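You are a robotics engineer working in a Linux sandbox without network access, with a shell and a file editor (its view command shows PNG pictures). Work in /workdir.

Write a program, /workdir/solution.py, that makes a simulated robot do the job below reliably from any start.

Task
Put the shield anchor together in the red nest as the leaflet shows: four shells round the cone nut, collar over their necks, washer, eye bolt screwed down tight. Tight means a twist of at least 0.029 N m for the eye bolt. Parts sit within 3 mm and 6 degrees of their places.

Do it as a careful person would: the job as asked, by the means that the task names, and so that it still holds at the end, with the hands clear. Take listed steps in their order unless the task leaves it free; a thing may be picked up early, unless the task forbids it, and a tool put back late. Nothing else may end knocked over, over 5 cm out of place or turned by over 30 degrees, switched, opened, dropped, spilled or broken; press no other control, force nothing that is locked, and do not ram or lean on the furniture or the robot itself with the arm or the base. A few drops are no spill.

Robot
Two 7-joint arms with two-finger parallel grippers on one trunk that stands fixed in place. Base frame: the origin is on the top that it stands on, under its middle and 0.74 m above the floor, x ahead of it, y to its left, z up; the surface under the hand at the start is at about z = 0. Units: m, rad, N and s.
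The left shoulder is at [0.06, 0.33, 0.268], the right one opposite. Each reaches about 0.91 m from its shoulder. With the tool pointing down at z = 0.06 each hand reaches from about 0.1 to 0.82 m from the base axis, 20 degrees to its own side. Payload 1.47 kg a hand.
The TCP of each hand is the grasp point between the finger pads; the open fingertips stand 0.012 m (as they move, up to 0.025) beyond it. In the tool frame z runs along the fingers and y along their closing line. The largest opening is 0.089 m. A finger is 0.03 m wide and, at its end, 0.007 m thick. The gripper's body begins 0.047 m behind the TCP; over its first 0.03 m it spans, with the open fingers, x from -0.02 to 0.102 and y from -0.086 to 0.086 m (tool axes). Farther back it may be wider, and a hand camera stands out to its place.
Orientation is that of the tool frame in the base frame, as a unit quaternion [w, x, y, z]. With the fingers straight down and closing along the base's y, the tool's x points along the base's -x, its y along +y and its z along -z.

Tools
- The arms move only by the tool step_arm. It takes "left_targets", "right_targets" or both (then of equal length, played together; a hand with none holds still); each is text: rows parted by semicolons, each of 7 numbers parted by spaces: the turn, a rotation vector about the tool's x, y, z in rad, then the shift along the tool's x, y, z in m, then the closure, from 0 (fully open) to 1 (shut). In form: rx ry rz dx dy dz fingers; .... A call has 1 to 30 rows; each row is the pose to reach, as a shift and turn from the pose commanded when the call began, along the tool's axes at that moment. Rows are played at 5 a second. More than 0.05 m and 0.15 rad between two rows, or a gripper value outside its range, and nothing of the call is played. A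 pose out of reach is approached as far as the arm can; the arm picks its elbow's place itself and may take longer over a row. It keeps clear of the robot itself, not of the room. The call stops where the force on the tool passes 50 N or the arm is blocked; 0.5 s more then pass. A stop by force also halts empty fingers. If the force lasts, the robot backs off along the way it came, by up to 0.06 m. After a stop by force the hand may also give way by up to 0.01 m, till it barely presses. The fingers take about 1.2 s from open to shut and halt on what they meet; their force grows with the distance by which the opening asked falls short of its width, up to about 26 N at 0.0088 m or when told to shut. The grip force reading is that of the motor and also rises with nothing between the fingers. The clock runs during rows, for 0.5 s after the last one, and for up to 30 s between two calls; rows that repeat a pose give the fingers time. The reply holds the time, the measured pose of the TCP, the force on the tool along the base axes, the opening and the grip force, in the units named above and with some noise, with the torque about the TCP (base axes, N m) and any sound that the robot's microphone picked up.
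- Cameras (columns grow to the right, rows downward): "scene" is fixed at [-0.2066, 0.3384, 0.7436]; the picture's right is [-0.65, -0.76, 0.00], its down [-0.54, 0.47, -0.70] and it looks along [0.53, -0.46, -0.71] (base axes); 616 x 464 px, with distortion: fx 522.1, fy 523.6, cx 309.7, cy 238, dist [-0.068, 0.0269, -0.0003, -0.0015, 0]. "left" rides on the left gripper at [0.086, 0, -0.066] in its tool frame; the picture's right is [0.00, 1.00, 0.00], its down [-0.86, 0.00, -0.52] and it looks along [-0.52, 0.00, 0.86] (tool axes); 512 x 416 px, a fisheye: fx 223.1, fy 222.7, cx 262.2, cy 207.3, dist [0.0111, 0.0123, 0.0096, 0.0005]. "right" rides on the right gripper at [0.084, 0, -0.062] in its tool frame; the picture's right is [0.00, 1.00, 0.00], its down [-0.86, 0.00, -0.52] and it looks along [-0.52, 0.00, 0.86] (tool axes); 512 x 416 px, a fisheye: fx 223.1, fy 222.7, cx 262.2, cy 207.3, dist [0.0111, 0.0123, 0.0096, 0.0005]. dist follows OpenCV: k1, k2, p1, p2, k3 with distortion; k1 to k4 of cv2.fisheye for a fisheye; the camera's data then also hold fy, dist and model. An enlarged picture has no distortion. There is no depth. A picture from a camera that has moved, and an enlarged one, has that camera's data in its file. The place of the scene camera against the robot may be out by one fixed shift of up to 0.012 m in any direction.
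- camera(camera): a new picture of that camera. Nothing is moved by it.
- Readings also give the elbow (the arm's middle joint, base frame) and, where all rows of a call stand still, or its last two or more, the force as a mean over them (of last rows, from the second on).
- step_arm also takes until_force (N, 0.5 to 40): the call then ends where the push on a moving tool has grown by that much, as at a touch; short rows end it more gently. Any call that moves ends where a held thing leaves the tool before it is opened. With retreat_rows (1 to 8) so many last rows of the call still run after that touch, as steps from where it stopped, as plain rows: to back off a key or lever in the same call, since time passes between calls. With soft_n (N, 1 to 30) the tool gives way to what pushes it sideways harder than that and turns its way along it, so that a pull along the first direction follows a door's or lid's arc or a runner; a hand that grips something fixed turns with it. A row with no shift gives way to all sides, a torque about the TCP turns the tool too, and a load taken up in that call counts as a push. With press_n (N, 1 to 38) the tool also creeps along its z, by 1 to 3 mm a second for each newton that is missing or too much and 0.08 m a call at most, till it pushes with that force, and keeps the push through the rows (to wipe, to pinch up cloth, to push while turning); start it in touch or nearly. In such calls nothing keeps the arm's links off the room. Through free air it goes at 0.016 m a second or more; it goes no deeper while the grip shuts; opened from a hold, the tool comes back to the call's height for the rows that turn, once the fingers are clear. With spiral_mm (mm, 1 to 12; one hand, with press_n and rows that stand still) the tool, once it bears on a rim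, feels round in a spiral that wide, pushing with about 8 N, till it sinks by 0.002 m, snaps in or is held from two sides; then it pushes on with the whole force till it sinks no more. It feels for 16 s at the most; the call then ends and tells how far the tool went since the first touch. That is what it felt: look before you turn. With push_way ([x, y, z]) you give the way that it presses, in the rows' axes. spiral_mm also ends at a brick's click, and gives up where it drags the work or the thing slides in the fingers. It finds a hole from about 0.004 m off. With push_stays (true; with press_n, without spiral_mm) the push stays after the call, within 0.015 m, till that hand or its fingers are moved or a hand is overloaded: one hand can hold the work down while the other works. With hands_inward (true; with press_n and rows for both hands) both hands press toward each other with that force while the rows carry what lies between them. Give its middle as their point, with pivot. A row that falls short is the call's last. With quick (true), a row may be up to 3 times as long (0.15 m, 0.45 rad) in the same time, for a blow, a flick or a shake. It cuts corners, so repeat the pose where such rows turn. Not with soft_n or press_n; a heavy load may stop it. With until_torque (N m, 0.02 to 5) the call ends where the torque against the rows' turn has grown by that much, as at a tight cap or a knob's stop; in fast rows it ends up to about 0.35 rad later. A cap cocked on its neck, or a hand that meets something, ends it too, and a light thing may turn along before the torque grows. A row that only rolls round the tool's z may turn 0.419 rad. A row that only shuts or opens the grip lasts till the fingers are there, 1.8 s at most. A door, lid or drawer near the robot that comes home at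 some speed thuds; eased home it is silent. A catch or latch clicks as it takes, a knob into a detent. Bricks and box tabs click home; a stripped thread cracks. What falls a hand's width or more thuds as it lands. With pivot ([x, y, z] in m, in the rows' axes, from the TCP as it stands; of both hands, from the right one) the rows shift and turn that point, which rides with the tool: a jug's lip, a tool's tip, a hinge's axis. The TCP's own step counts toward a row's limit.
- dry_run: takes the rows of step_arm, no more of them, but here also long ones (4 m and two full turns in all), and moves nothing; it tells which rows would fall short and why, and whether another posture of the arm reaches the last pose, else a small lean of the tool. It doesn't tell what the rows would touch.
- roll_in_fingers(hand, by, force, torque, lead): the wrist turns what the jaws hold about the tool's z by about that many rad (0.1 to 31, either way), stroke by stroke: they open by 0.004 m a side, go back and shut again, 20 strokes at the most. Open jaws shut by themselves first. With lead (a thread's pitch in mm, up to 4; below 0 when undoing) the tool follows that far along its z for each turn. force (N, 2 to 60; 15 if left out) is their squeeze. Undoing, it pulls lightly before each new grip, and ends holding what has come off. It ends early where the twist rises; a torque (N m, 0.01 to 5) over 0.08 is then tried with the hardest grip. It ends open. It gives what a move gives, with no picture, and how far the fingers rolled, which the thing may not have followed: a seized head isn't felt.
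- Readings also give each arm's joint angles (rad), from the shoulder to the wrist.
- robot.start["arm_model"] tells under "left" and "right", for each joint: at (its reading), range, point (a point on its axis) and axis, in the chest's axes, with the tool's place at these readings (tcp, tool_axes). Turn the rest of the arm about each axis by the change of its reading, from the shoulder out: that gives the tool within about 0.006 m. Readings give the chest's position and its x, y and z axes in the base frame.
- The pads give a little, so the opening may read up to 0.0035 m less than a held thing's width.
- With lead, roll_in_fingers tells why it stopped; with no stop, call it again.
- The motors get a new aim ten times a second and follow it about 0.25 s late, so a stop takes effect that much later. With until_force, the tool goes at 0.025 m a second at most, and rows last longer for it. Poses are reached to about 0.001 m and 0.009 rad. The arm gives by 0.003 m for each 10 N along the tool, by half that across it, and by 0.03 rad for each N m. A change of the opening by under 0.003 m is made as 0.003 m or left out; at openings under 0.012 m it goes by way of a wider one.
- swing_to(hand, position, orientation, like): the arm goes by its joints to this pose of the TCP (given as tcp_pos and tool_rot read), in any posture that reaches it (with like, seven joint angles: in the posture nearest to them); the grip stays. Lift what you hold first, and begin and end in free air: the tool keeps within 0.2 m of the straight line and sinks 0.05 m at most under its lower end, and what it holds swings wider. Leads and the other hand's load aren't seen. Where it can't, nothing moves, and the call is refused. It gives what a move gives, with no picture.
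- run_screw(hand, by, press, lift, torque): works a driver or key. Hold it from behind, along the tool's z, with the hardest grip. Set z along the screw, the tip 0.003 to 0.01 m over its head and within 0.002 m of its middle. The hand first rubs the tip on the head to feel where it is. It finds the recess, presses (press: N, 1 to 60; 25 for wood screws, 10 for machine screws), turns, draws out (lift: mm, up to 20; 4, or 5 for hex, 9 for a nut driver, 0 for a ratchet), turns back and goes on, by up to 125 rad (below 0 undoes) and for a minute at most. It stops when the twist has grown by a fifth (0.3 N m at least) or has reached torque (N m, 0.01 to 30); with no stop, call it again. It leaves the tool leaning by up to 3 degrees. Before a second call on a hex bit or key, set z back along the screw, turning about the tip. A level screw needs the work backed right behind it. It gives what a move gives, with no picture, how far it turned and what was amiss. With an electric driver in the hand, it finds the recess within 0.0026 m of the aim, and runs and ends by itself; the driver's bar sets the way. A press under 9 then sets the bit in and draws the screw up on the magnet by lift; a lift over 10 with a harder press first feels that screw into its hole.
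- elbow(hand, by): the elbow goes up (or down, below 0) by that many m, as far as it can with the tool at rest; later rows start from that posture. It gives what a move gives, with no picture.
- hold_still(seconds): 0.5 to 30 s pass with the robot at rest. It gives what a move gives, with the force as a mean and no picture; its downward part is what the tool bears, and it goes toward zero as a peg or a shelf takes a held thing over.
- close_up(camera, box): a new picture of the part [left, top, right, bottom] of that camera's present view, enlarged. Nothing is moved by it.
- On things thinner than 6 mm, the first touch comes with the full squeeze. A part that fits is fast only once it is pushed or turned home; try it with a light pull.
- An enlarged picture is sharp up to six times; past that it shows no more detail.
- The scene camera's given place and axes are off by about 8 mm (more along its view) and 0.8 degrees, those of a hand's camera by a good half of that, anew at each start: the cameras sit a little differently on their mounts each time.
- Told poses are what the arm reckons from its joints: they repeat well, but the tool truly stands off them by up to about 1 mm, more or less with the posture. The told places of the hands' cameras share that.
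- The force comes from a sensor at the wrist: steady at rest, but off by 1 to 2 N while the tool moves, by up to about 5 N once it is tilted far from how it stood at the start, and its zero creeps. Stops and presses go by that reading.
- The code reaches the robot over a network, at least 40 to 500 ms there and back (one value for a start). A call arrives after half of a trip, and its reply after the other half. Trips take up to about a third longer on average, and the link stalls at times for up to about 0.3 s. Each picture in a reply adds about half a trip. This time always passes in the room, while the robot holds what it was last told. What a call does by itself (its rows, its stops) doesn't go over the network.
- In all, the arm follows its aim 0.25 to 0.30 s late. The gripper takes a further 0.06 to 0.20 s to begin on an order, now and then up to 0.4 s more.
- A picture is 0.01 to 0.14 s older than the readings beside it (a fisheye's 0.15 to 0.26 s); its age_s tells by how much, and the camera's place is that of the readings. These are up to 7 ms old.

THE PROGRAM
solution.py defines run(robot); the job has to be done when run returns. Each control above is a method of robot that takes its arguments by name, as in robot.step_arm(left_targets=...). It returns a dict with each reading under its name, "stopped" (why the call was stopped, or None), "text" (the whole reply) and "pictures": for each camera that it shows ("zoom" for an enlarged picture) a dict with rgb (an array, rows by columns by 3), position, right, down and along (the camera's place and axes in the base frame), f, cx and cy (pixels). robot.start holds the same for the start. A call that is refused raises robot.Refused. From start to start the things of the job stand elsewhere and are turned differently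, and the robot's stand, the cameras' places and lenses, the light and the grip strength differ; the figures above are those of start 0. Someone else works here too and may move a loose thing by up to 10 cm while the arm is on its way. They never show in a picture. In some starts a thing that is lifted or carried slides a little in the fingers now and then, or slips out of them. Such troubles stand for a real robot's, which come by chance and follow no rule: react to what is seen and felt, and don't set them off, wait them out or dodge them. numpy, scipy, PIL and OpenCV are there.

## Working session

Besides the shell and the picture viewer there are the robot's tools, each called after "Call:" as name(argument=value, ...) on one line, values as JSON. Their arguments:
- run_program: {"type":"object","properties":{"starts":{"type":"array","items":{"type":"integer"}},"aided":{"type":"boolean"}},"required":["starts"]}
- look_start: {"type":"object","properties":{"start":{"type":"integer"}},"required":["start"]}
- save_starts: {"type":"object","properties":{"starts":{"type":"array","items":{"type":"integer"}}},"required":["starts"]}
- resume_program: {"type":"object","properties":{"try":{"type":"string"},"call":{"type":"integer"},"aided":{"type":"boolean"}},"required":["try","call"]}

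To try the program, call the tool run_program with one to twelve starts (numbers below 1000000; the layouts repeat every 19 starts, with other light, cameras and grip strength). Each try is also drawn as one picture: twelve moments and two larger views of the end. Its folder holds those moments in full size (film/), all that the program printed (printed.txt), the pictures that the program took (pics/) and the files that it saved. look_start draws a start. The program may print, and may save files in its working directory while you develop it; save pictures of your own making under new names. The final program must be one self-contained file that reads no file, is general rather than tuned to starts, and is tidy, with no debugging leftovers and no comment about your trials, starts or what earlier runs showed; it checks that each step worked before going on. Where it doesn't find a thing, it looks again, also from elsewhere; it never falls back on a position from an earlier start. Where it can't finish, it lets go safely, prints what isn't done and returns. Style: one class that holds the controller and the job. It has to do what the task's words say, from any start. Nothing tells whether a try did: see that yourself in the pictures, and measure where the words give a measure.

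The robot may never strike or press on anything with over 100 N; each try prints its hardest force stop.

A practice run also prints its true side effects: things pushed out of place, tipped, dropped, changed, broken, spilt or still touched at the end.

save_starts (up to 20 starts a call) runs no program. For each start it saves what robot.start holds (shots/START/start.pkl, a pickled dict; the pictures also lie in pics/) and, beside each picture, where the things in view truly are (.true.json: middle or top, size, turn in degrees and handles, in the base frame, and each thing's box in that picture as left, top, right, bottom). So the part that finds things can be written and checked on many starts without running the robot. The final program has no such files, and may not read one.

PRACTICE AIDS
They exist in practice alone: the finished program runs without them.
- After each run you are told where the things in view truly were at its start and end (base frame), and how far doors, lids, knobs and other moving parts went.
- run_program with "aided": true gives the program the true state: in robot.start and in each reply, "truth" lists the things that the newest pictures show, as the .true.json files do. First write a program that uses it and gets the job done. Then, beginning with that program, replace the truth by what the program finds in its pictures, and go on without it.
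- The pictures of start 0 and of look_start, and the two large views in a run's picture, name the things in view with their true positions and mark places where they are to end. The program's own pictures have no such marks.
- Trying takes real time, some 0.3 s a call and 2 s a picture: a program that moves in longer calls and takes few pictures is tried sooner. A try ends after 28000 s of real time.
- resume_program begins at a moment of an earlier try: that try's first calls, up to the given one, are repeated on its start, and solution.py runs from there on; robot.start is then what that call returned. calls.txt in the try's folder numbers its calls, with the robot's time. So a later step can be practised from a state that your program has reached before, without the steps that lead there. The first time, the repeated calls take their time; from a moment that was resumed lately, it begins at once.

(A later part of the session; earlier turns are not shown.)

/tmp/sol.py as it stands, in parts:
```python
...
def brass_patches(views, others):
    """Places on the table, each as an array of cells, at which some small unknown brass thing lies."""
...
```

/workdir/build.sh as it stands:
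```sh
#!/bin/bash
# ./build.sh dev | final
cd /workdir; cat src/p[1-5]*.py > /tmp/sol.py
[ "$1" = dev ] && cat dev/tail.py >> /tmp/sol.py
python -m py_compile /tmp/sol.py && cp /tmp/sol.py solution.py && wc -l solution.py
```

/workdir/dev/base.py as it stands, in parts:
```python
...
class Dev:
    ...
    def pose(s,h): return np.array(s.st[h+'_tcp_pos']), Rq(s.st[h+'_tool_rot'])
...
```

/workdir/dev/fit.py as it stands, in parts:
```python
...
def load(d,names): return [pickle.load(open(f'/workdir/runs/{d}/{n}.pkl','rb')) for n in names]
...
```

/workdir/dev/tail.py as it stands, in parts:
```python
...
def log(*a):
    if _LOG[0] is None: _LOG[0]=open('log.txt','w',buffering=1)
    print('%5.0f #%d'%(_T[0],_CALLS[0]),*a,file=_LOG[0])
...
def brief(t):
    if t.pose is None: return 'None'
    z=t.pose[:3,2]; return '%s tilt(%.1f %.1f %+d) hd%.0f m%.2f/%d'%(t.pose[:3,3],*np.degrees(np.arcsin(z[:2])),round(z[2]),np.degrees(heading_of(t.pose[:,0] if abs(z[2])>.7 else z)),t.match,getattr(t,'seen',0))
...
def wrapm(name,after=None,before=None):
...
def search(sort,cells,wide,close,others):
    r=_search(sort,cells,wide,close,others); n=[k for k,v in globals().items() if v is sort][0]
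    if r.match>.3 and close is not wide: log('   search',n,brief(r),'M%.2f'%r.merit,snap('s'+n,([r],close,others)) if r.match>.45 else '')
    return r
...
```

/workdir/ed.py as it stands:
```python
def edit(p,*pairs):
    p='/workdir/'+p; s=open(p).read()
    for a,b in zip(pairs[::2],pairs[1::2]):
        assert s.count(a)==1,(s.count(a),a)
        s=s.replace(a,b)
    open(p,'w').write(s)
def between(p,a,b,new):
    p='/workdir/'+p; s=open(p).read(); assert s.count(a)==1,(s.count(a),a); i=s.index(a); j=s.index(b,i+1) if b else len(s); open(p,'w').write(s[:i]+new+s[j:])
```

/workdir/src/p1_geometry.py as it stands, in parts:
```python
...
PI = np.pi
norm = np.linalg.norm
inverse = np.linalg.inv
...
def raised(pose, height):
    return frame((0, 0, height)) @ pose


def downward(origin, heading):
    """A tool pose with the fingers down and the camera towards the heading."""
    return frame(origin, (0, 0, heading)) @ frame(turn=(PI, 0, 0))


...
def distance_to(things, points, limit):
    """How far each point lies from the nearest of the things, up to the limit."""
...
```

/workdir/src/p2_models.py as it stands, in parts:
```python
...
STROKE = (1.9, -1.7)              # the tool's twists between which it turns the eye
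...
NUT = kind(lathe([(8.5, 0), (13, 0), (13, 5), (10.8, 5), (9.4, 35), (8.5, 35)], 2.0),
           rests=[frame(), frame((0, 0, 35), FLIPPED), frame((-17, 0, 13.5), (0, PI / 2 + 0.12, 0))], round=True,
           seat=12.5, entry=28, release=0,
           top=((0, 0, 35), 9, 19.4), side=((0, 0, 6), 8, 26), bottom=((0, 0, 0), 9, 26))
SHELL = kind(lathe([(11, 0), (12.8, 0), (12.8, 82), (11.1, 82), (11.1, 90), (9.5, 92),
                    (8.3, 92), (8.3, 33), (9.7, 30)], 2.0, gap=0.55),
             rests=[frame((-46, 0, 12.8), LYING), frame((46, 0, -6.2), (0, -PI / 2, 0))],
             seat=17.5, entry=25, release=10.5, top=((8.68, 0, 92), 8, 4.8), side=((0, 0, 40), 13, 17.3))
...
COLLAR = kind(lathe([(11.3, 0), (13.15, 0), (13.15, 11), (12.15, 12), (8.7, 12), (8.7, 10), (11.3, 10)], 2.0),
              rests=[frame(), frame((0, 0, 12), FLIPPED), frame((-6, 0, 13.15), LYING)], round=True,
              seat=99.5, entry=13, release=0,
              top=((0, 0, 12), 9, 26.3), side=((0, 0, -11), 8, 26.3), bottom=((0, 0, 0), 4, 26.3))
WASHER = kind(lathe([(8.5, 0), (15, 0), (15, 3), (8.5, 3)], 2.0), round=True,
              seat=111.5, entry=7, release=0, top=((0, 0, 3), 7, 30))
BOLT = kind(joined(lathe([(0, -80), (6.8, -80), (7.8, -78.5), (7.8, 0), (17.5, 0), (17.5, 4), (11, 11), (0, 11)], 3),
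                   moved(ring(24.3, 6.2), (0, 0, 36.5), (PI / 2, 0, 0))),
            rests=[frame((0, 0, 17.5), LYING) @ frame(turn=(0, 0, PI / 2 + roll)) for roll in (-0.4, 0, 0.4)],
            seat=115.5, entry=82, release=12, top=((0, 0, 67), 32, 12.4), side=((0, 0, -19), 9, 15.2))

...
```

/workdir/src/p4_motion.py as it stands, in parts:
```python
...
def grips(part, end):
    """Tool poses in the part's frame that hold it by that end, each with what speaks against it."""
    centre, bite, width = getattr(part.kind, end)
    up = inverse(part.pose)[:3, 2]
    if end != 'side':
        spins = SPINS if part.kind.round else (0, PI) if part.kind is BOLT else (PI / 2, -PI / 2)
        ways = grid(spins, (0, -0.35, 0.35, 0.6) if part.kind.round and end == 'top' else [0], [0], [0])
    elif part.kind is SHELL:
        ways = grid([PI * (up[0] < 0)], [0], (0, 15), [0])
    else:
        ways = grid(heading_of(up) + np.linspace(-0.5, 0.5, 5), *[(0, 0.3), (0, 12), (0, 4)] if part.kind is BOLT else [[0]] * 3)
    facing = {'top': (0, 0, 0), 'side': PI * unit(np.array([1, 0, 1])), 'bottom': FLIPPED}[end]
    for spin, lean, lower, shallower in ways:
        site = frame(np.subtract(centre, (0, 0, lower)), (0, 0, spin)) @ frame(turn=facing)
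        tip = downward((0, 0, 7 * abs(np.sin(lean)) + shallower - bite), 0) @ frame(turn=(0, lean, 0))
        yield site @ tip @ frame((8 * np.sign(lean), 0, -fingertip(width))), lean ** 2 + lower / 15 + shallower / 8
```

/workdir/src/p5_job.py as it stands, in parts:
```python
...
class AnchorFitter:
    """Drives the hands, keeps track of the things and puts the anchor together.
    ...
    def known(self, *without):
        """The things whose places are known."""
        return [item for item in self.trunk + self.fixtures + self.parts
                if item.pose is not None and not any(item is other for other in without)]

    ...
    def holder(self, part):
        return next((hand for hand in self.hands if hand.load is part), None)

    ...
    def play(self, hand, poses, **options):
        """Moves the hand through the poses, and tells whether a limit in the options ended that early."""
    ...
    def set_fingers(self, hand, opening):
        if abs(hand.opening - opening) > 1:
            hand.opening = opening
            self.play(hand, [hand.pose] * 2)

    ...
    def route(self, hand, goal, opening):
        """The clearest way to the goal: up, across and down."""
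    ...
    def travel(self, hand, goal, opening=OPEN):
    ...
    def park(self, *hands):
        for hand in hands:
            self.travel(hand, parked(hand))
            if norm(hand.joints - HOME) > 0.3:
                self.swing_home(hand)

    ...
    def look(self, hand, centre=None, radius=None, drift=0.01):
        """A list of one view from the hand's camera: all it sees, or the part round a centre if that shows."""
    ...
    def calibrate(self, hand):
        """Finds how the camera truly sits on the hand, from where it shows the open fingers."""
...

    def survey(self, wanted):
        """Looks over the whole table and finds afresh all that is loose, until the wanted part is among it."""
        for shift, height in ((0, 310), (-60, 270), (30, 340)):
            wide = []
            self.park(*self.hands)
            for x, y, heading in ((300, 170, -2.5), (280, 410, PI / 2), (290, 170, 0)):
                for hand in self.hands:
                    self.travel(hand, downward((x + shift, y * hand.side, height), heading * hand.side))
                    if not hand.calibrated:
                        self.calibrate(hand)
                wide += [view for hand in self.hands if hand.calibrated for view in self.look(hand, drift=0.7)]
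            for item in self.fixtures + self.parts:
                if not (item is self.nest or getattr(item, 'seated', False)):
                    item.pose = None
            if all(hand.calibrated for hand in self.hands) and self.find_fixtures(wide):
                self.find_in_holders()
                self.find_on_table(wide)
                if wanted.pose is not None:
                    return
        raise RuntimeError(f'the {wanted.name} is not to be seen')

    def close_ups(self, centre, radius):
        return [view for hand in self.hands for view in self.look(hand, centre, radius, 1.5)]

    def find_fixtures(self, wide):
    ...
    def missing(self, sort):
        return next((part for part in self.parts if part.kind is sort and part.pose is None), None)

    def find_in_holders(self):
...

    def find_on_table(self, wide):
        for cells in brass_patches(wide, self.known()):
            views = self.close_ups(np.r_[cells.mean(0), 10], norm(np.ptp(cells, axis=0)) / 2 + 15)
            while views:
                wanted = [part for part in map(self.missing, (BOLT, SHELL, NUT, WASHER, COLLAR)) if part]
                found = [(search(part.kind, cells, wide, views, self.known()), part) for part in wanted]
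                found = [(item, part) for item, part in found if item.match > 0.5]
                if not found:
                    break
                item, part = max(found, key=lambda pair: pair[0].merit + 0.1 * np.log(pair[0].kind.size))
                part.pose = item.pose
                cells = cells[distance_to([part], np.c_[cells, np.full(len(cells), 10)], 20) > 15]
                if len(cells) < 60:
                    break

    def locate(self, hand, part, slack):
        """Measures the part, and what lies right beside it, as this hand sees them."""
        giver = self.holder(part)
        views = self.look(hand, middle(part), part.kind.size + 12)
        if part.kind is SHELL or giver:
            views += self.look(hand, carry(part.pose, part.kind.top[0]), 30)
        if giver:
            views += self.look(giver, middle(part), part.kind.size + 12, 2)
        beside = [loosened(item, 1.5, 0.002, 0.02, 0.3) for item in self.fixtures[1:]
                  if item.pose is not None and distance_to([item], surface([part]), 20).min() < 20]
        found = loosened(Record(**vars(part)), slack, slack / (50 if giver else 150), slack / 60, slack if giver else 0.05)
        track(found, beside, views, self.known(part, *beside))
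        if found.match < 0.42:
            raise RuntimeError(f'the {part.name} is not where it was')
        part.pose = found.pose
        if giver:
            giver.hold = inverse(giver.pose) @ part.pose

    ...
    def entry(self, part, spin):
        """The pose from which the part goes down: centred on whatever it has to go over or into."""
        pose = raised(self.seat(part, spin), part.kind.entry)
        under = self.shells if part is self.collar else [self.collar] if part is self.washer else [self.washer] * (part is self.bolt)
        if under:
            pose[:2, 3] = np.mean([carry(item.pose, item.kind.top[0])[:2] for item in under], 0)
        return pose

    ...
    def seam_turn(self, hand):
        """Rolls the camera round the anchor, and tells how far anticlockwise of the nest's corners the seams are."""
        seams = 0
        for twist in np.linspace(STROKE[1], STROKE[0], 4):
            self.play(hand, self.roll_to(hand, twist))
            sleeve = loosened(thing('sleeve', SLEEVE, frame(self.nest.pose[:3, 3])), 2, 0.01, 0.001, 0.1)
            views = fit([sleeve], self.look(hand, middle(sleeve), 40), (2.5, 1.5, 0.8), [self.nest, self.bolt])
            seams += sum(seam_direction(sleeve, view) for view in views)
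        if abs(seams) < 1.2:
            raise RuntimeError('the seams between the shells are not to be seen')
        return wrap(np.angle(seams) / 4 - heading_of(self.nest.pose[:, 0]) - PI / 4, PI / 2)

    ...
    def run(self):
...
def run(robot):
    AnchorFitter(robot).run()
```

View /workdir/v/a.png

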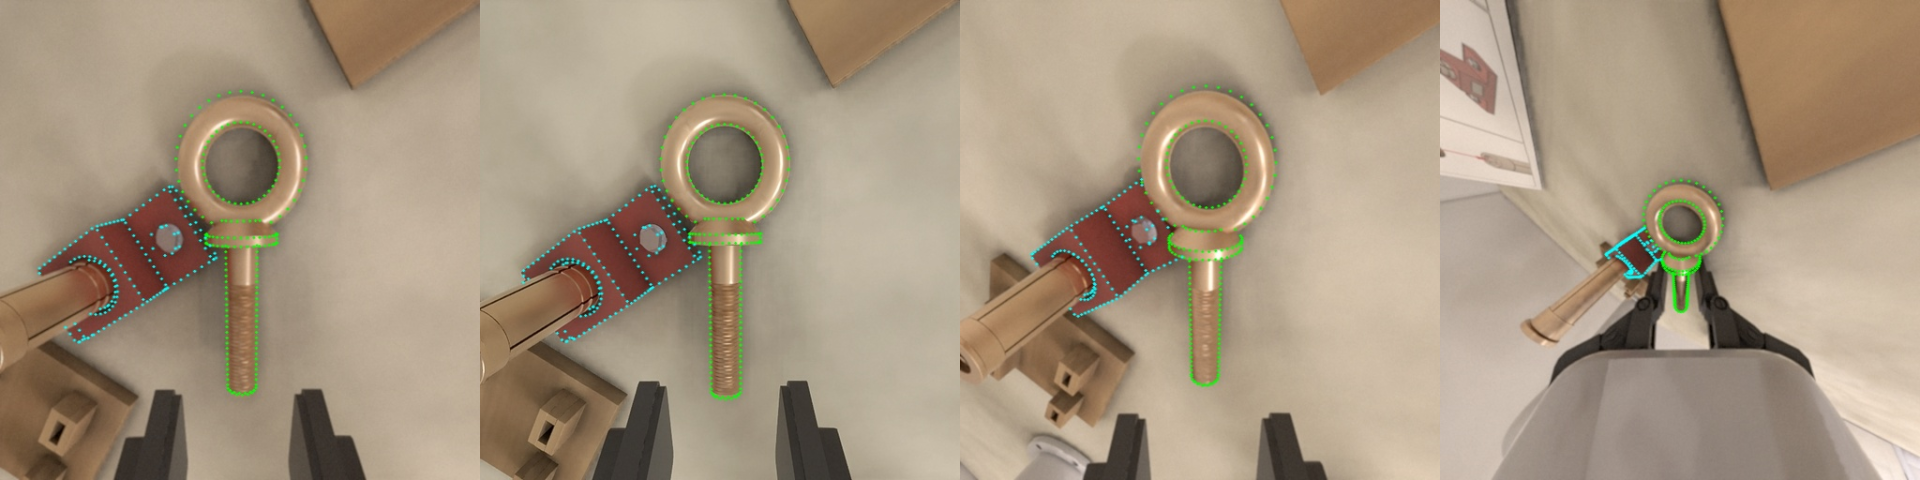

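```bash
cd /workdir; python - <<'E'
from ed import *
between('src/p5_job.py','    def find_on_table(self, wide):','    def locate(self','''    def find_on_table(self, wide):
        """Tries each missing part on each patch of brass, and believes the best fits first."""
        fits, taken = [], set()
        for cells in brass_patches(wide, self.known()):
            views = self.close_ups(np.r_[cells.mean(0), 10], norm(np.ptp(cells, axis=0)) / 2 + 15)
            for sort in filter(self.missing, (BOLT, SHELL, NUT, WASHER, COLLAR) if views else ()):
                item = search(sort, cells, wide, views, self.known())
                if item.match > 0.42:
                    item.cells = set(map(tuple, cells[distance_to([item], np.insert(cells, 2, 10, 1), 20) < 15]))
                    item.merit += 0.5 * len(item.cells) / len(cells)
                    fits.append(item)
        for item in sorted(fits, key=lambda item: -item.merit):
            if item.merit > 1.4 and self.missing(item.kind) and len(item.cells & taken) < len(item.cells) / 2:
                self.missing(item.kind).pose = item.pose
                taken |= item.cells

''')
between('src/p5_job.py','    def survey(self, wanted):','    def close_ups(','''    def survey(self, wanted):
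        """Finds afresh all that is loose, and looks again from elsewhere while a part is missing."""
        self.park(*self.hands)
        loose = self.fixtures + [part for part in self.parts if not part.seated]
        for shift, height in ((0, 310), (-60, 270), (30, 340)):
            wide = []
            for x, y, heading in ((300, 170, -2.5), (280, 410, PI / 2), (290, 170, 0)):
                for hand in self.hands:
                    self.travel(hand, downward((x + shift, y * hand.side, height), heading * hand.side))
                    if not hand.calibrated:
                        self.calibrate(hand)
                wide += [view for hand in self.hands if hand.calibrated for view in self.look(hand, drift=0.7)]
            while loose:
                item = loose.pop()
                item.pose = item.pose if item is self.nest else None
            if all(hand.calibrated for hand in self.hands) and self.find_fixtures(wide):
                self.find_in_holders()
                self.find_on_table(wide)
                if all(part.pose is not None for part in self.parts):
                    break
        if wanted.pose is None:
            raise RuntimeError(f'the {wanted.name} is not to be seen')

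''')
edit('src/p4_motion.py',"""if part.kind is BOLT else [[0]] * 3)
""","""if part.kind is BOLT else [[0]] * 3)
        ways[:, 2] += 40 * ways[:, 1]                             # a leaning finger needs more room beside the eye
""")
edit('src/p2_models.py',"side=((0, 0, -19), 9, 15.2)","side=((0, 0, -21), 9, 15.2)")
E
grep -E "sight shell|SEAMS|seam|turned|release.*hd" runs/023_start11/log.txt | cut -c1-150; cat runs/023_start11/printed.txt
```

```text
  133 #66   release right [314.   -4.7  12.7] tilt(-0.0 0.2 +1) hd-45 m0.88/242 F [-1.2 -1.   3.8]
  176 #99   sight shell 1 [327.8  -4.9  62.1] tilt(0.3 0.7 +1) hd1 m0.78/354 nest [315.  -4.  -0.] tilt(0.2 0.0 +1) hd-0 m0.81/478 slid [-0.3 -0.5  0.
  190 #107   release left [315.5  -3.4  28.5] tilt(-0.2 -0.2 +1) hd-1 m0.78/354 F [-0.5 -0.5  0. ]
  193 #112   sight shell 1 [315.2  -3.9  17.6] tilt(0.3 -0.1 +1) hd-1 m0.88/408 nest [315.1  -3.6  -0.3] tilt(0.2 -0.0 +1) hd0 m0.85/448  [11]
  238 #142   sight shell 2 [302.7  -3.3  62. ] tilt(-0.1 -0.8 +1) hd178 m0.89/390 nest [315.   -4.   -0.6] tilt(0.1 -0.1 +1) hd0 m0.82/463 slid [-0.5 
  251 #150   release left [314.8  -4.5  28. ] tilt(0.1 0.1 +1) hd-180 m0.89/390 F [-0.4  1.  -0.3]
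  254 #155   sight shell 2 [315.5  -3.7  17.5] tilt(-0.2 -0.2 +1) hd-179 m0.86/446 nest [314.9  -3.2  -0.8] tilt(0.2 -0.1 +1) hd-0 m0.76/417  [15]
  295 #184   sight shell 3 [316.3  11.6  59.6] tilt(-0.2 0.6 +1) hd91 m0.77/412 nest [314.   -3.6  -0.3] tilt(0.2 -0.1 +1) hd0 m0.80/479 slid [ 0.4 -1
  309 #192   release left [313.9  -3.3  27.3] tilt(-0.2 -0.2 +1) hd90 m0.77/412 F [ 0.3  0.6 -0.4]
  312 #197   sight shell 3 [313.4  -3.9  17.6] tilt(0.8 0.1 +1) hd89 m0.75/278 nest [314.   -3.9   0. ] tilt(0.3 -0.1 +1) hd0 m0.78/460  [19]
  357 #227   sight shell 4 [316.  -14.1  60.1] tilt(-0.8 -0.9 +1) hd-91 m0.86/334 nest [314.5  -3.8   0. ] tilt(0.3 -0.1 +1) hd0 m0.78/446 slid [-2.1 
  371 #235   release left [314.4  -3.9  28.7] tilt(-0.2 -0.0 +1) hd-90 m0.86/334 F [ 0.3  0.7 -0.2]
  374 #240   sight shell 4 [313.7  -3.7  17.8] tilt(0.4 -0.0 +1) hd-87 m0.87/299 nest [314.5  -3.7   0.2] tilt(0.4 -0.1 +1) hd-0 m0.78/454  [23]
  429 #272   release left [314.2  -4.7  99.9] tilt(-0.4 0.3 +1) hd90 m0.83/150 F [-0.2  1.   3.9]
  496 #312   release left [314.5  -4.2 110.8] tilt(-0.2 0.1 +1) hd90 m0.88/102 F [0.7 1.1 2.2]
  562 #358   release right [ 315.  -114.7  220.1] tilt(-0.8 -1.0 +1) hd-163 m0.00/0 F [-1.1  2.9 -2.6]
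  596 #375   release left [314.3  -4.7 127.9] tilt(-0.2 -0.2 +1) hd-165 m0.75/372 F [0.4 1.5 1.1]
  699 #426   turned 1170 (2.0,) {} twist -0.01 F [-0.8  0.  -0.7]
  770 #458   turned 1148 (2.0,) {} twist 0.02 F [-0.9  0.2 -0.6]
  781 #466   turned 26 () {'press': 12} twist 0.11 F [-0.7  0.3 -0.2]
  789 #470   turned 26 () {'press': 12} twist 0.15 F [-0.7  0.2 -0.7]
  797 #474   turned 26 () {'press': 12} twist 0.11 F [-0.5  0.3 -0.4]
  798 #476       seam 7.5 1.00
  799 #478       seam 8.1 1.00
  801 #480       seam 4.1 0.97
  802 #482       seam 2.5 1.00
  802 #482   SEAMS -39.4 [43]
  809 #486   turned 50 () {} twist 0.01 F [-0.4  0.2 -0.5]
  811 #488       seam 47.9 0.83
  812 #490       seam 44.5 0.85
  814 #492       seam 42.6 1.00
  815 #494       seam 44.0 1.00
  815 #494   SEAMS -0.4 [44]
The shield anchor is together and its eye bolt is tight.
t=833 real=1900 cpu=91
```

```bash
cd /workdir; grep -h -E "TRUTH|turned|SEAMS" runs/02[0-2]*/log.txt | cut -c1-250 | head -60; for s in 0 3 4 6 7 8 10 12 18; do echo $s $(grep -E "  seam |SEAMS" runs/023_start$s/log.txt | tail -5 | awk '{print $4}'); done
```

```text
  702 #422   turned 720 () {} twist 0 F [-0.4 -0.7 -0.2]
  770 #460   turned 720 () {} twist 0 F [-0.2 -0.9  0. ]
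  832 #494   turned 720 () {} twist 0 F [-0.3 -0.9  0.2]
  810 #483   turned 720 () {} twist 0 F [-0.6 -0.4  0.4]
  874 #519   turned 720 () {} twist 0 F [-0.5 -0.5  0.4]
  941 #557   turned 715 () {} twist 0 F [-0.5 -0.4  0.5]
  837 #3   TRUTH [('ne nut', 0.03, 8.0), (' shell', 0.063, 85.0), (' shell', 0.063, -92.0), (' shell', 0.063, -4.0), (' shell', 0.063, 176.0), ('collar', 0.105, 59.0), ('washer', 0.113, -106.0), ('e bolt', 0.107, -15.0)]
  847 #10   turned 60 () {} twist 0 F [-0.2 -1.   0. ]
  847 #11   TRUTH [('ne nut', 0.03, -42.0), (' shell', 0.063, 35.0), (' shell', 0.063, -142.0), (' shell', 0.063, -54.0), (' shell', 0.063, 125.0), ('collar', 0.105, 9.0), ('washer', 0.112, -156.0), ('e bolt', 0.107, -75.0)]
  858 #18   turned 60 () {} twist 0 F [-0.3 -0.9  0.1]
  858 #19   TRUTH [('ne nut', 0.03, -102.0), (' shell', 0.063, -25.0), (' shell', 0.063, 159.0), (' shell', 0.063, -114.0), (' shell', 0.063, 66.0), ('collar', 0.105, -51.0), ('washer', 0.112, 145.0), ('e bolt', 0.107, -136.0)]
  869 #25   turned 60 () {} twist 0 F [-0.1 -0.9 -0.2]
  869 #26   TRUTH [('ne nut', 0.03, -161.0), (' shell', 0.063, -84.0), (' shell', 0.063, 99.0), (' shell', 0.063, -173.0), (' shell', 0.063, 6.0), ('collar', 0.105, -110.0), ('washer', 0.112, 85.0), ('e bolt', 0.107, 165.0)]
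  879 #33   turned 60 () {} twist 0 F [-0.2 -1.2 -0.1]
  879 #34   TRUTH [('ne nut', 0.03, 139.0), (' shell', 0.063, -144.0), (' shell', 0.063, 39.0), (' shell', 0.063, 127.0), (' shell', 0.063, -54.0), ('collar', 0.105, -170.0), ('washer', 0.112, 25.0), ('e bolt', 0.107, 105.0)]
  915 #61   turned 34 () {'press': 2} twist -0.00875 F [-0.4 -1.1 -0.1]
  915 #62   TRUTH [('ne nut', 0.03, 104.0), (' shell', 0.063, -179.0), (' shell', 0.063, 4.0), (' shell', 0.063, 92.0), (' shell', 0.063, -89.0), ('collar', 0.105, 155.0), ('washer', 0.112, -10.0), ('e bolt', 0.107, 70.0)]
  946 #85   turned 34 () {'press': 6} twist -0.0025000000000000005 F [-0.4 -1.1 -0.2]
  946 #86   TRUTH [('ne nut', 0.03, 73.0), (' shell', 0.063, 150.0), (' shell', 0.063, -27.0), (' shell', 0.063, 61.0), (' shell', 0.063, -120.0), ('collar', 0.105, 124.0), ('washer', 0.112, -41.0), ('e bolt', 0.107, 36.0)]
  978 #109   turned 34 () {'press': 10} twist 0.0012499999999999994 F [-0.2 -0.9 -0.3]
  978 #110   TRUTH [('ne nut', 0.03, 40.0), (' shell', 0.063, 117.0), (' shell', 0.063, -59.0), (' shell', 0.063, 28.0), (' shell', 0.063, -152.0), ('collar', 0.105, 91.0), ('washer', 0.112, -74.0), ('e bolt', 0.107, 1.0)]
 1008 #132   turned 34 () {'press': 15} twist 0.00875 F [-0.2 -0.9  0. ]
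 1008 #133   TRUTH [('ne nut', 0.03, 9.0), (' shell', 0.063, 86.0), (' shell', 0.063, -91.0), (' shell', 0.063, -4.0), (' shell', 0.063, 176.0), ('collar', 0.105, 59.0), ('washer', 0.112, -105.0), ('e bolt', 0.107, -33.0)]
 1038 #156   turned 34 () {'press': 25} twist 0.02375 F [-0.2 -0.9 -0.2]
 1038 #157   TRUTH [('ne nut', 0.03, -26.0), (' shell', 0.063, 51.0), (' shell', 0.063, -125.0), (' shell', 0.063, -38.0), (' shell', 0.063, 142.0), ('collar', 0.105, 25.0), ('washer', 0.112, -139.0), ('e bolt', 0.107, -69.0)]
 1058 #172   TRUTH [('ne nut', 0.03, -24.0), (' shell', 0.063, 53.0), (' shell', 0.063, -123.0), (' shell', 0.063, -36.0), (' shell', 0.064, 144.0), ('collar', 0.105, 27.0), ('washer', 0.113, -137.0), ('e bolt', 0.107, -65.0)]
 1070 #182   TRUTH [('ne nut', 0.03, -22.0), (' shell', 0.063, 55.0), (' shell', 0.063, -121.0), (' shell', 0.063, -35.0), (' shell', 0.063, 145.0), ('collar', 0.105, 29.0), ('washer', 0.113, -136.0), ('e bolt', 0.107, -63.0)]
 1082 #192   TRUTH [('ne nut', 0.03, -21.0), (' shell', 0.063, 56.0), (' shell', 0.063, -119.0), (' shell', 0.063, -33.0), (' shell', 0.063, 147.0), ('collar', 0.105, 30.0), ('washer', 0.113, -134.0), ('e bolt', 0.107, -61.0)]
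 1093 #202   TRUTH [('ne nut', 0.03, -20.0), (' shell', 0.063, 57.0), (' shell', 0.063, -118.0), (' shell', 0.063, -32.0), (' shell', 0.063, 148.0), ('collar', 0.105, 32.0), ('washer', 0.113, -133.0), ('e bolt', 0.107, -59.0)]
 1105 #212   TRUTH [('ne nut', 0.03, -19.0), (' shell', 0.063, 58.0), (' shell', 0.063, -117.0), (' shell', 0.063, -31.0), (' shell', 0.063, 149.0), ('collar', 0.105, 33.0), ('washer', 0.113, -132.0), ('e bolt', 0.107, -56.0)]
 1116 #222   TRUTH [('ne nut', 0.03, -18.0), (' shell', 0.063, 59.0), (' shell', 0.063, -116.0), (' shell', 0.063, -30.0), (' shell', 0.063, 150.0), ('collar', 0.105, 34.0), ('washer', 0.113, -131.0), ('e bolt', 0.107, -54.0)]
 1128 #232   TRUTH [('ne nut', 0.03, -17.0), (' shell', 0.063, 60.0), (' shell', 0.063, -115.0), (' shell', 0.063, -29.0), (' shell', 0.063, 151.0), ('collar', 0.105, 35.0), ('washer', 0.113, -130.0), ('e bolt', 0.107, -52.0)]
 1139 #242   TRUTH [('ne nut', 0.03, -16.0), (' shell', 0.063, 61.0), (' shell', 0.063, -114.0), (' shell', 0.063, -28.0), (' shell', 0.064, 152.0), ('collar', 0.105, 35.0), ('washer', 0.113, -129.0), ('e bolt', 0.107, -49.0)]
  857 #13   TRUTH [(' shell', 0.063, 85.0), (' shell', 0.063, -92.0), (' shell', 0.063, -4.0), (' shell', 0.063, 176.0), ('collar', 0.105, 59.0), ('washer', 0.113, -106.0), ('e bolt', 0.107, -15.0)]
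  871 #25   TRUTH [(' shell', 0.063, 85.0), (' shell', 0.063, -92.0), (' shell', 0.063, -4.0), (' shell', 0.063, 175.0), ('collar', 0.105, 59.0), ('washer', 0.113, -106.0), ('e bolt', 0.107, -17.0)]
  878 #32   TRUTH [(' shell', 0.063, 85.0), (' shell', 0.063, -92.0), (' shell', 0.063, -5.0), (' shell', 0.063, 175.0), ('collar', 0.105, 58.0), ('washer', 0.113, -106.0), ('e bolt', 0.107, -19.0)]
  886 #39   TRUTH [(' shell', 0.063, 84.0), (' shell', 0.063, -93.0), (' shell', 0.063, -5.0), (' shell', 0.063, 175.0), ('collar', 0.105, 58.0), ('washer', 0.113, -106.0), ('e bolt', 0.107, -21.0)]
  894 #46   TRUTH [(' shell', 0.063, 83.0), (' shell', 0.063, -93.0), (' shell', 0.063, -6.0), (' shell', 0.063, 174.0), ('collar', 0.105, 57.0), ('washer', 0.113, -107.0), ('e bolt', 0.107, -23.0)]
  901 #53   TRUTH [(' shell', 0.063, 82.0), (' shell', 0.063, -94.0), (' shell', 0.063, -7.0), (' shell', 0.063, 173.0), ('collar', 0.105, 56.0), ('washer', 0.113, -108.0), ('e bolt', 0.107, -25.0)]
  909 #60   TRUTH [(' shell', 0.063, 81.0), (' shell', 0.063, -95.0), (' shell', 0.063, -7.0), (' shell', 0.063, 172.0), ('collar', 0.105, 55.0), ('washer', 0.113, -109.0), ('e bolt', 0.107, -27.0)]
  916 #67   TRUTH [(' shell', 0.063, 80.0), (' shell', 0.063, -96.0), (' shell', 0.063, -9.0), (' shell', 0.063, 171.0), ('collar', 0.105, 54.0), ('washer', 0.113, -110.0), ('e bolt', 0.107, -29.0)]
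  924 #74   TRUTH [(' shell', 0.063, 79.0), (' shell', 0.063, -97.0), (' shell', 0.063, -10.0), (' shell', 0.063, 170.0), ('collar', 0.105, 53.0), ('washer', 0.113, -111.0), ('e bolt', 0.107, -31.0)]
  931 #81   TRUTH [(' shell', 0.063, 78.0), (' shell', 0.063, -98.0), (' shell', 0.063, -11.0), (' shell', 0.063, 169.0), ('collar', 0.105, 53.0), ('washer', 0.113, -112.0), ('e bolt', 0.107, -33.0)]
  939 #88   TRUTH [(' shell', 0.063, 77.0), (' shell', 0.063, -99.0), (' shell', 0.063, -12.0), (' shell', 0.063, 168.0), ('collar', 0.105, 52.0), ('washer', 0.113, -113.0), ('e bolt', 0.107, -35.0)]
  946 #95   TRUTH [(' shell', 0.063, 76.0), (' shell', 0.063, -101.0), (' shell', 0.063, -13.0), (' shell', 0.063, 166.0), ('collar', 0.105, 50.0), ('washer', 0.113, -115.0), ('e bolt', 0.107, -37.0)]
  954 #102   TRUTH [(' shell', 0.063, 74.0), (' shell', 0.063, -102.0), (' shell', 0.063, -15.0), (' shell', 0.063, 165.0), ('collar', 0.105, 48.0), ('washer', 0.112, -116.0), ('e bolt', 0.107, -39.0)]
  961 #109   TRUTH [(' shell', 0.063, 72.0), (' shell', 0.063, -104.0), (' shell', 0.063, -16.0), (' shell', 0.063, 163.0), ('collar', 0.105, 47.0), ('washer', 0.113, -118.0), ('e bolt', 0.107, -41.0)]
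  969 #116   TRUTH [(' shell', 0.063, 70.0), (' shell', 0.063, -106.0), (' shell', 0.063, -18.0), (' shell', 0.063, 161.0), ('collar', 0.105, 45.0), ('washer', 0.113, -120.0), ('e bolt', 0.107, -43.0)]
  977 #123   TRUTH [(' shell', 0.063, 66.0), (' shell', 0.063, -110.0), (' shell', 0.063, -22.0), (' shell', 0.063, 157.0), ('collar', 0.105, 41.0), ('washer', 0.113, -124.0), ('e bolt', 0.107, -47.0)]
  985 #130   TRUTH [(' shell', 0.063, 63.0), (' shell', 0.063, -114.0), (' shell', 0.063, -26.0), (' shell', 0.063, 154.0), ('collar', 0.105, 37.0), ('washer', 0.112, -128.0), ('e bolt', 0.107, -51.0)]
  993 #137   TRUTH [(' shell', 0.063, 59.0), (' shell', 0.063, -117.0), (' shell', 0.063, -30.0), (' shell', 0.063, 150.0), ('collar', 0.105, 33.0), ('washer', 0.113, -131.0), ('e bolt', 0.107, -55.0)]
 1001 #144   TRUTH [(' shell', 0.063, 56.0), (' shell', 0.063, -121.0), (' shell', 0.063, -33.0), (' shell', 0.063, 147.0), ('collar', 0.105, 30.0), ('washer', 0.112, -134.0), ('e bolt', 0.107, -59.0)]
 1009 #151   TRUTH [(' shell', 0.063, 52.0), (' shell', 0.063, -124.0), (' shell', 0.063, -37.0), (' shell', 0.063, 143.0), ('collar', 0.105, 27.0), ('washer', 0.113, -138.0), ('e bolt', 0.107, -63.0)]
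 1017 #158   TRUTH [(' shell', 0.063, 48.0), (' shell', 0.063, -128.0), (' shell', 0.063, -41.0), (' shell', 0.063, 139.0), ('collar', 0.105, 23.0), ('washer', 0.113, -142.0), ('e bolt', 0.107, -67.0)]
 1025 #165   TRUTH [(' shell', 0.063, 44.0), (' shell', 0.063, -132.0), (' shell', 0.063, -45.0), (' shell', 0.063, 135.0), ('collar', 0.105, 19.0), ('washer', 0.112, -146.0), ('e bolt', 0.107, -71.0)]
 1032 #172   TRUTH [(' shell', 0.063, 40.0), (' shell', 0.063, -136.0), (' shell', 0.063, -48.0), (' shell', 0.063, 132.0), ('collar', 0.105, 15.0), ('washer', 0.113, -150.0), ('e bolt', 0.107, -75.0)]
 1040 #179   TRUTH [(' shell', 0.063, 37.0), (' shell', 0.063, -140.0), (' shell', 0.063, -52.0), (' shell', 0.063, 128.0), ('collar', 0.105, 11.0), ('washer', 0.113, -154.0), ('e bolt', 0.107, -79.0)]
 1048 #186   TRUTH [(' shell', 0.063, 33.0), (' shell', 0.063, -143.0), (' shell', 0.063, -55.0), (' shell', 0.063, 125.0), ('collar', 0.105, 8.0), ('washer', 0.112, -157.0), ('e bolt', 0.107, -83.0)]
 1056 #193   TRUTH [(' shell', 0.063, 33.0), (' shell', 0.063, -143.0), (' shell', 0.063, -55.0), (' shell', 0.063, 125.0), ('collar', 0.105, 8.0), ('washer', 0.113, -156.0), ('e bolt', 0.107, -82.0)]
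 1058 #195   TRUTH [(' shell', 0.063, 34.0), (' shell', 0.063, -143.0), (' shell', 0.063, -55.0), (' shell', 0.063, 125.0), ('collar', 0.105, 9.0), ('washer', 0.112, -156.0), ('e bolt', 0.107, -82.0)]
0 46.0 44.3 44.8 44.3 -0.1
3 45.5 46.6 46.0 45.0 0.6
4 45.8 44.6 44.2 46.2 0.3
6 47.6 46.5 45.6 46.3 1.3
7 44.3 44.8 44.5 46.6 -0.1
8 42.4 45.3 47.5 45.8 0.1
10 46.5 46.1 45.0 45.8 0.9
12 44.3 46.8 47.8 46.9 1.4
18 44.2 46.1 43.8 44.8 -0.2
```

```bash
cd /workdir; python - <<'E'
from ed import *
edit('src/p5_job.py',"for twist in np.linspace(STROKE[1], STROKE[0], 4):","for twist in np.array([-3, -1, 1, 3]) * PI / 4:")
E
cat > dev/hooks_drop.py <<'E'
def main(robot):
    a=AnchorFitter(robot)
    def save(s,*k): pickle.dump({t.name:t.pose for t in a.fixtures+a.parts}|{h.name:h.mount for h in a.hands}|{h.name+'told':h.told_mount for h in a.hands}|{h.name+'lens':h.lens for h in a.hands},open('state%d.pkl'%_CALLS[0],'wb'))
    key=np.array(robot.start['left_tcp_pos']+robot.start['right_tcp_pos']); todo=[]
    for s,names in DROPS.items():
        r=pickle.load(open('/workdir/shots/%d/start.pkl'%s,'rb'))
        if norm(key-(r['left_tcp_pos']+r['right_tcp_pos']))<.005: todo=dict(names)
    def drop(s,part):
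        if part.name in todo:
            h=s.holder(part); s.park(h.other); share=todo.pop(part.name)
            way=s.route(h,raised(s.entry(part,getattr(part,'facing',0)),18)@inverse(h.hold),0)
            d=np.array([norm(p[:2,3]-s.nest.pose[:2,3]) for p in way]); way=way[:np.argmax(d<share*d[0])+1]
            s.play(h,way); log('DROPPING',part.name,brief(part))
            s.set_fingers(h,h.width+14); s.set_fingers(h,0)
    wrapm('put_in',None,drop)
    wrapm('persist',None,save); a.run()
DROPS={3:{'shell 2':.6,'washer':.5},4:{'cone nut':.6,'collar':.6},7:{'shell 1':.9,'eye bolt':.9}}
E
cp dev/hooks_drop.py dev/hooks.py; ./build.sh dev
```

```text
1493 solution.py
```

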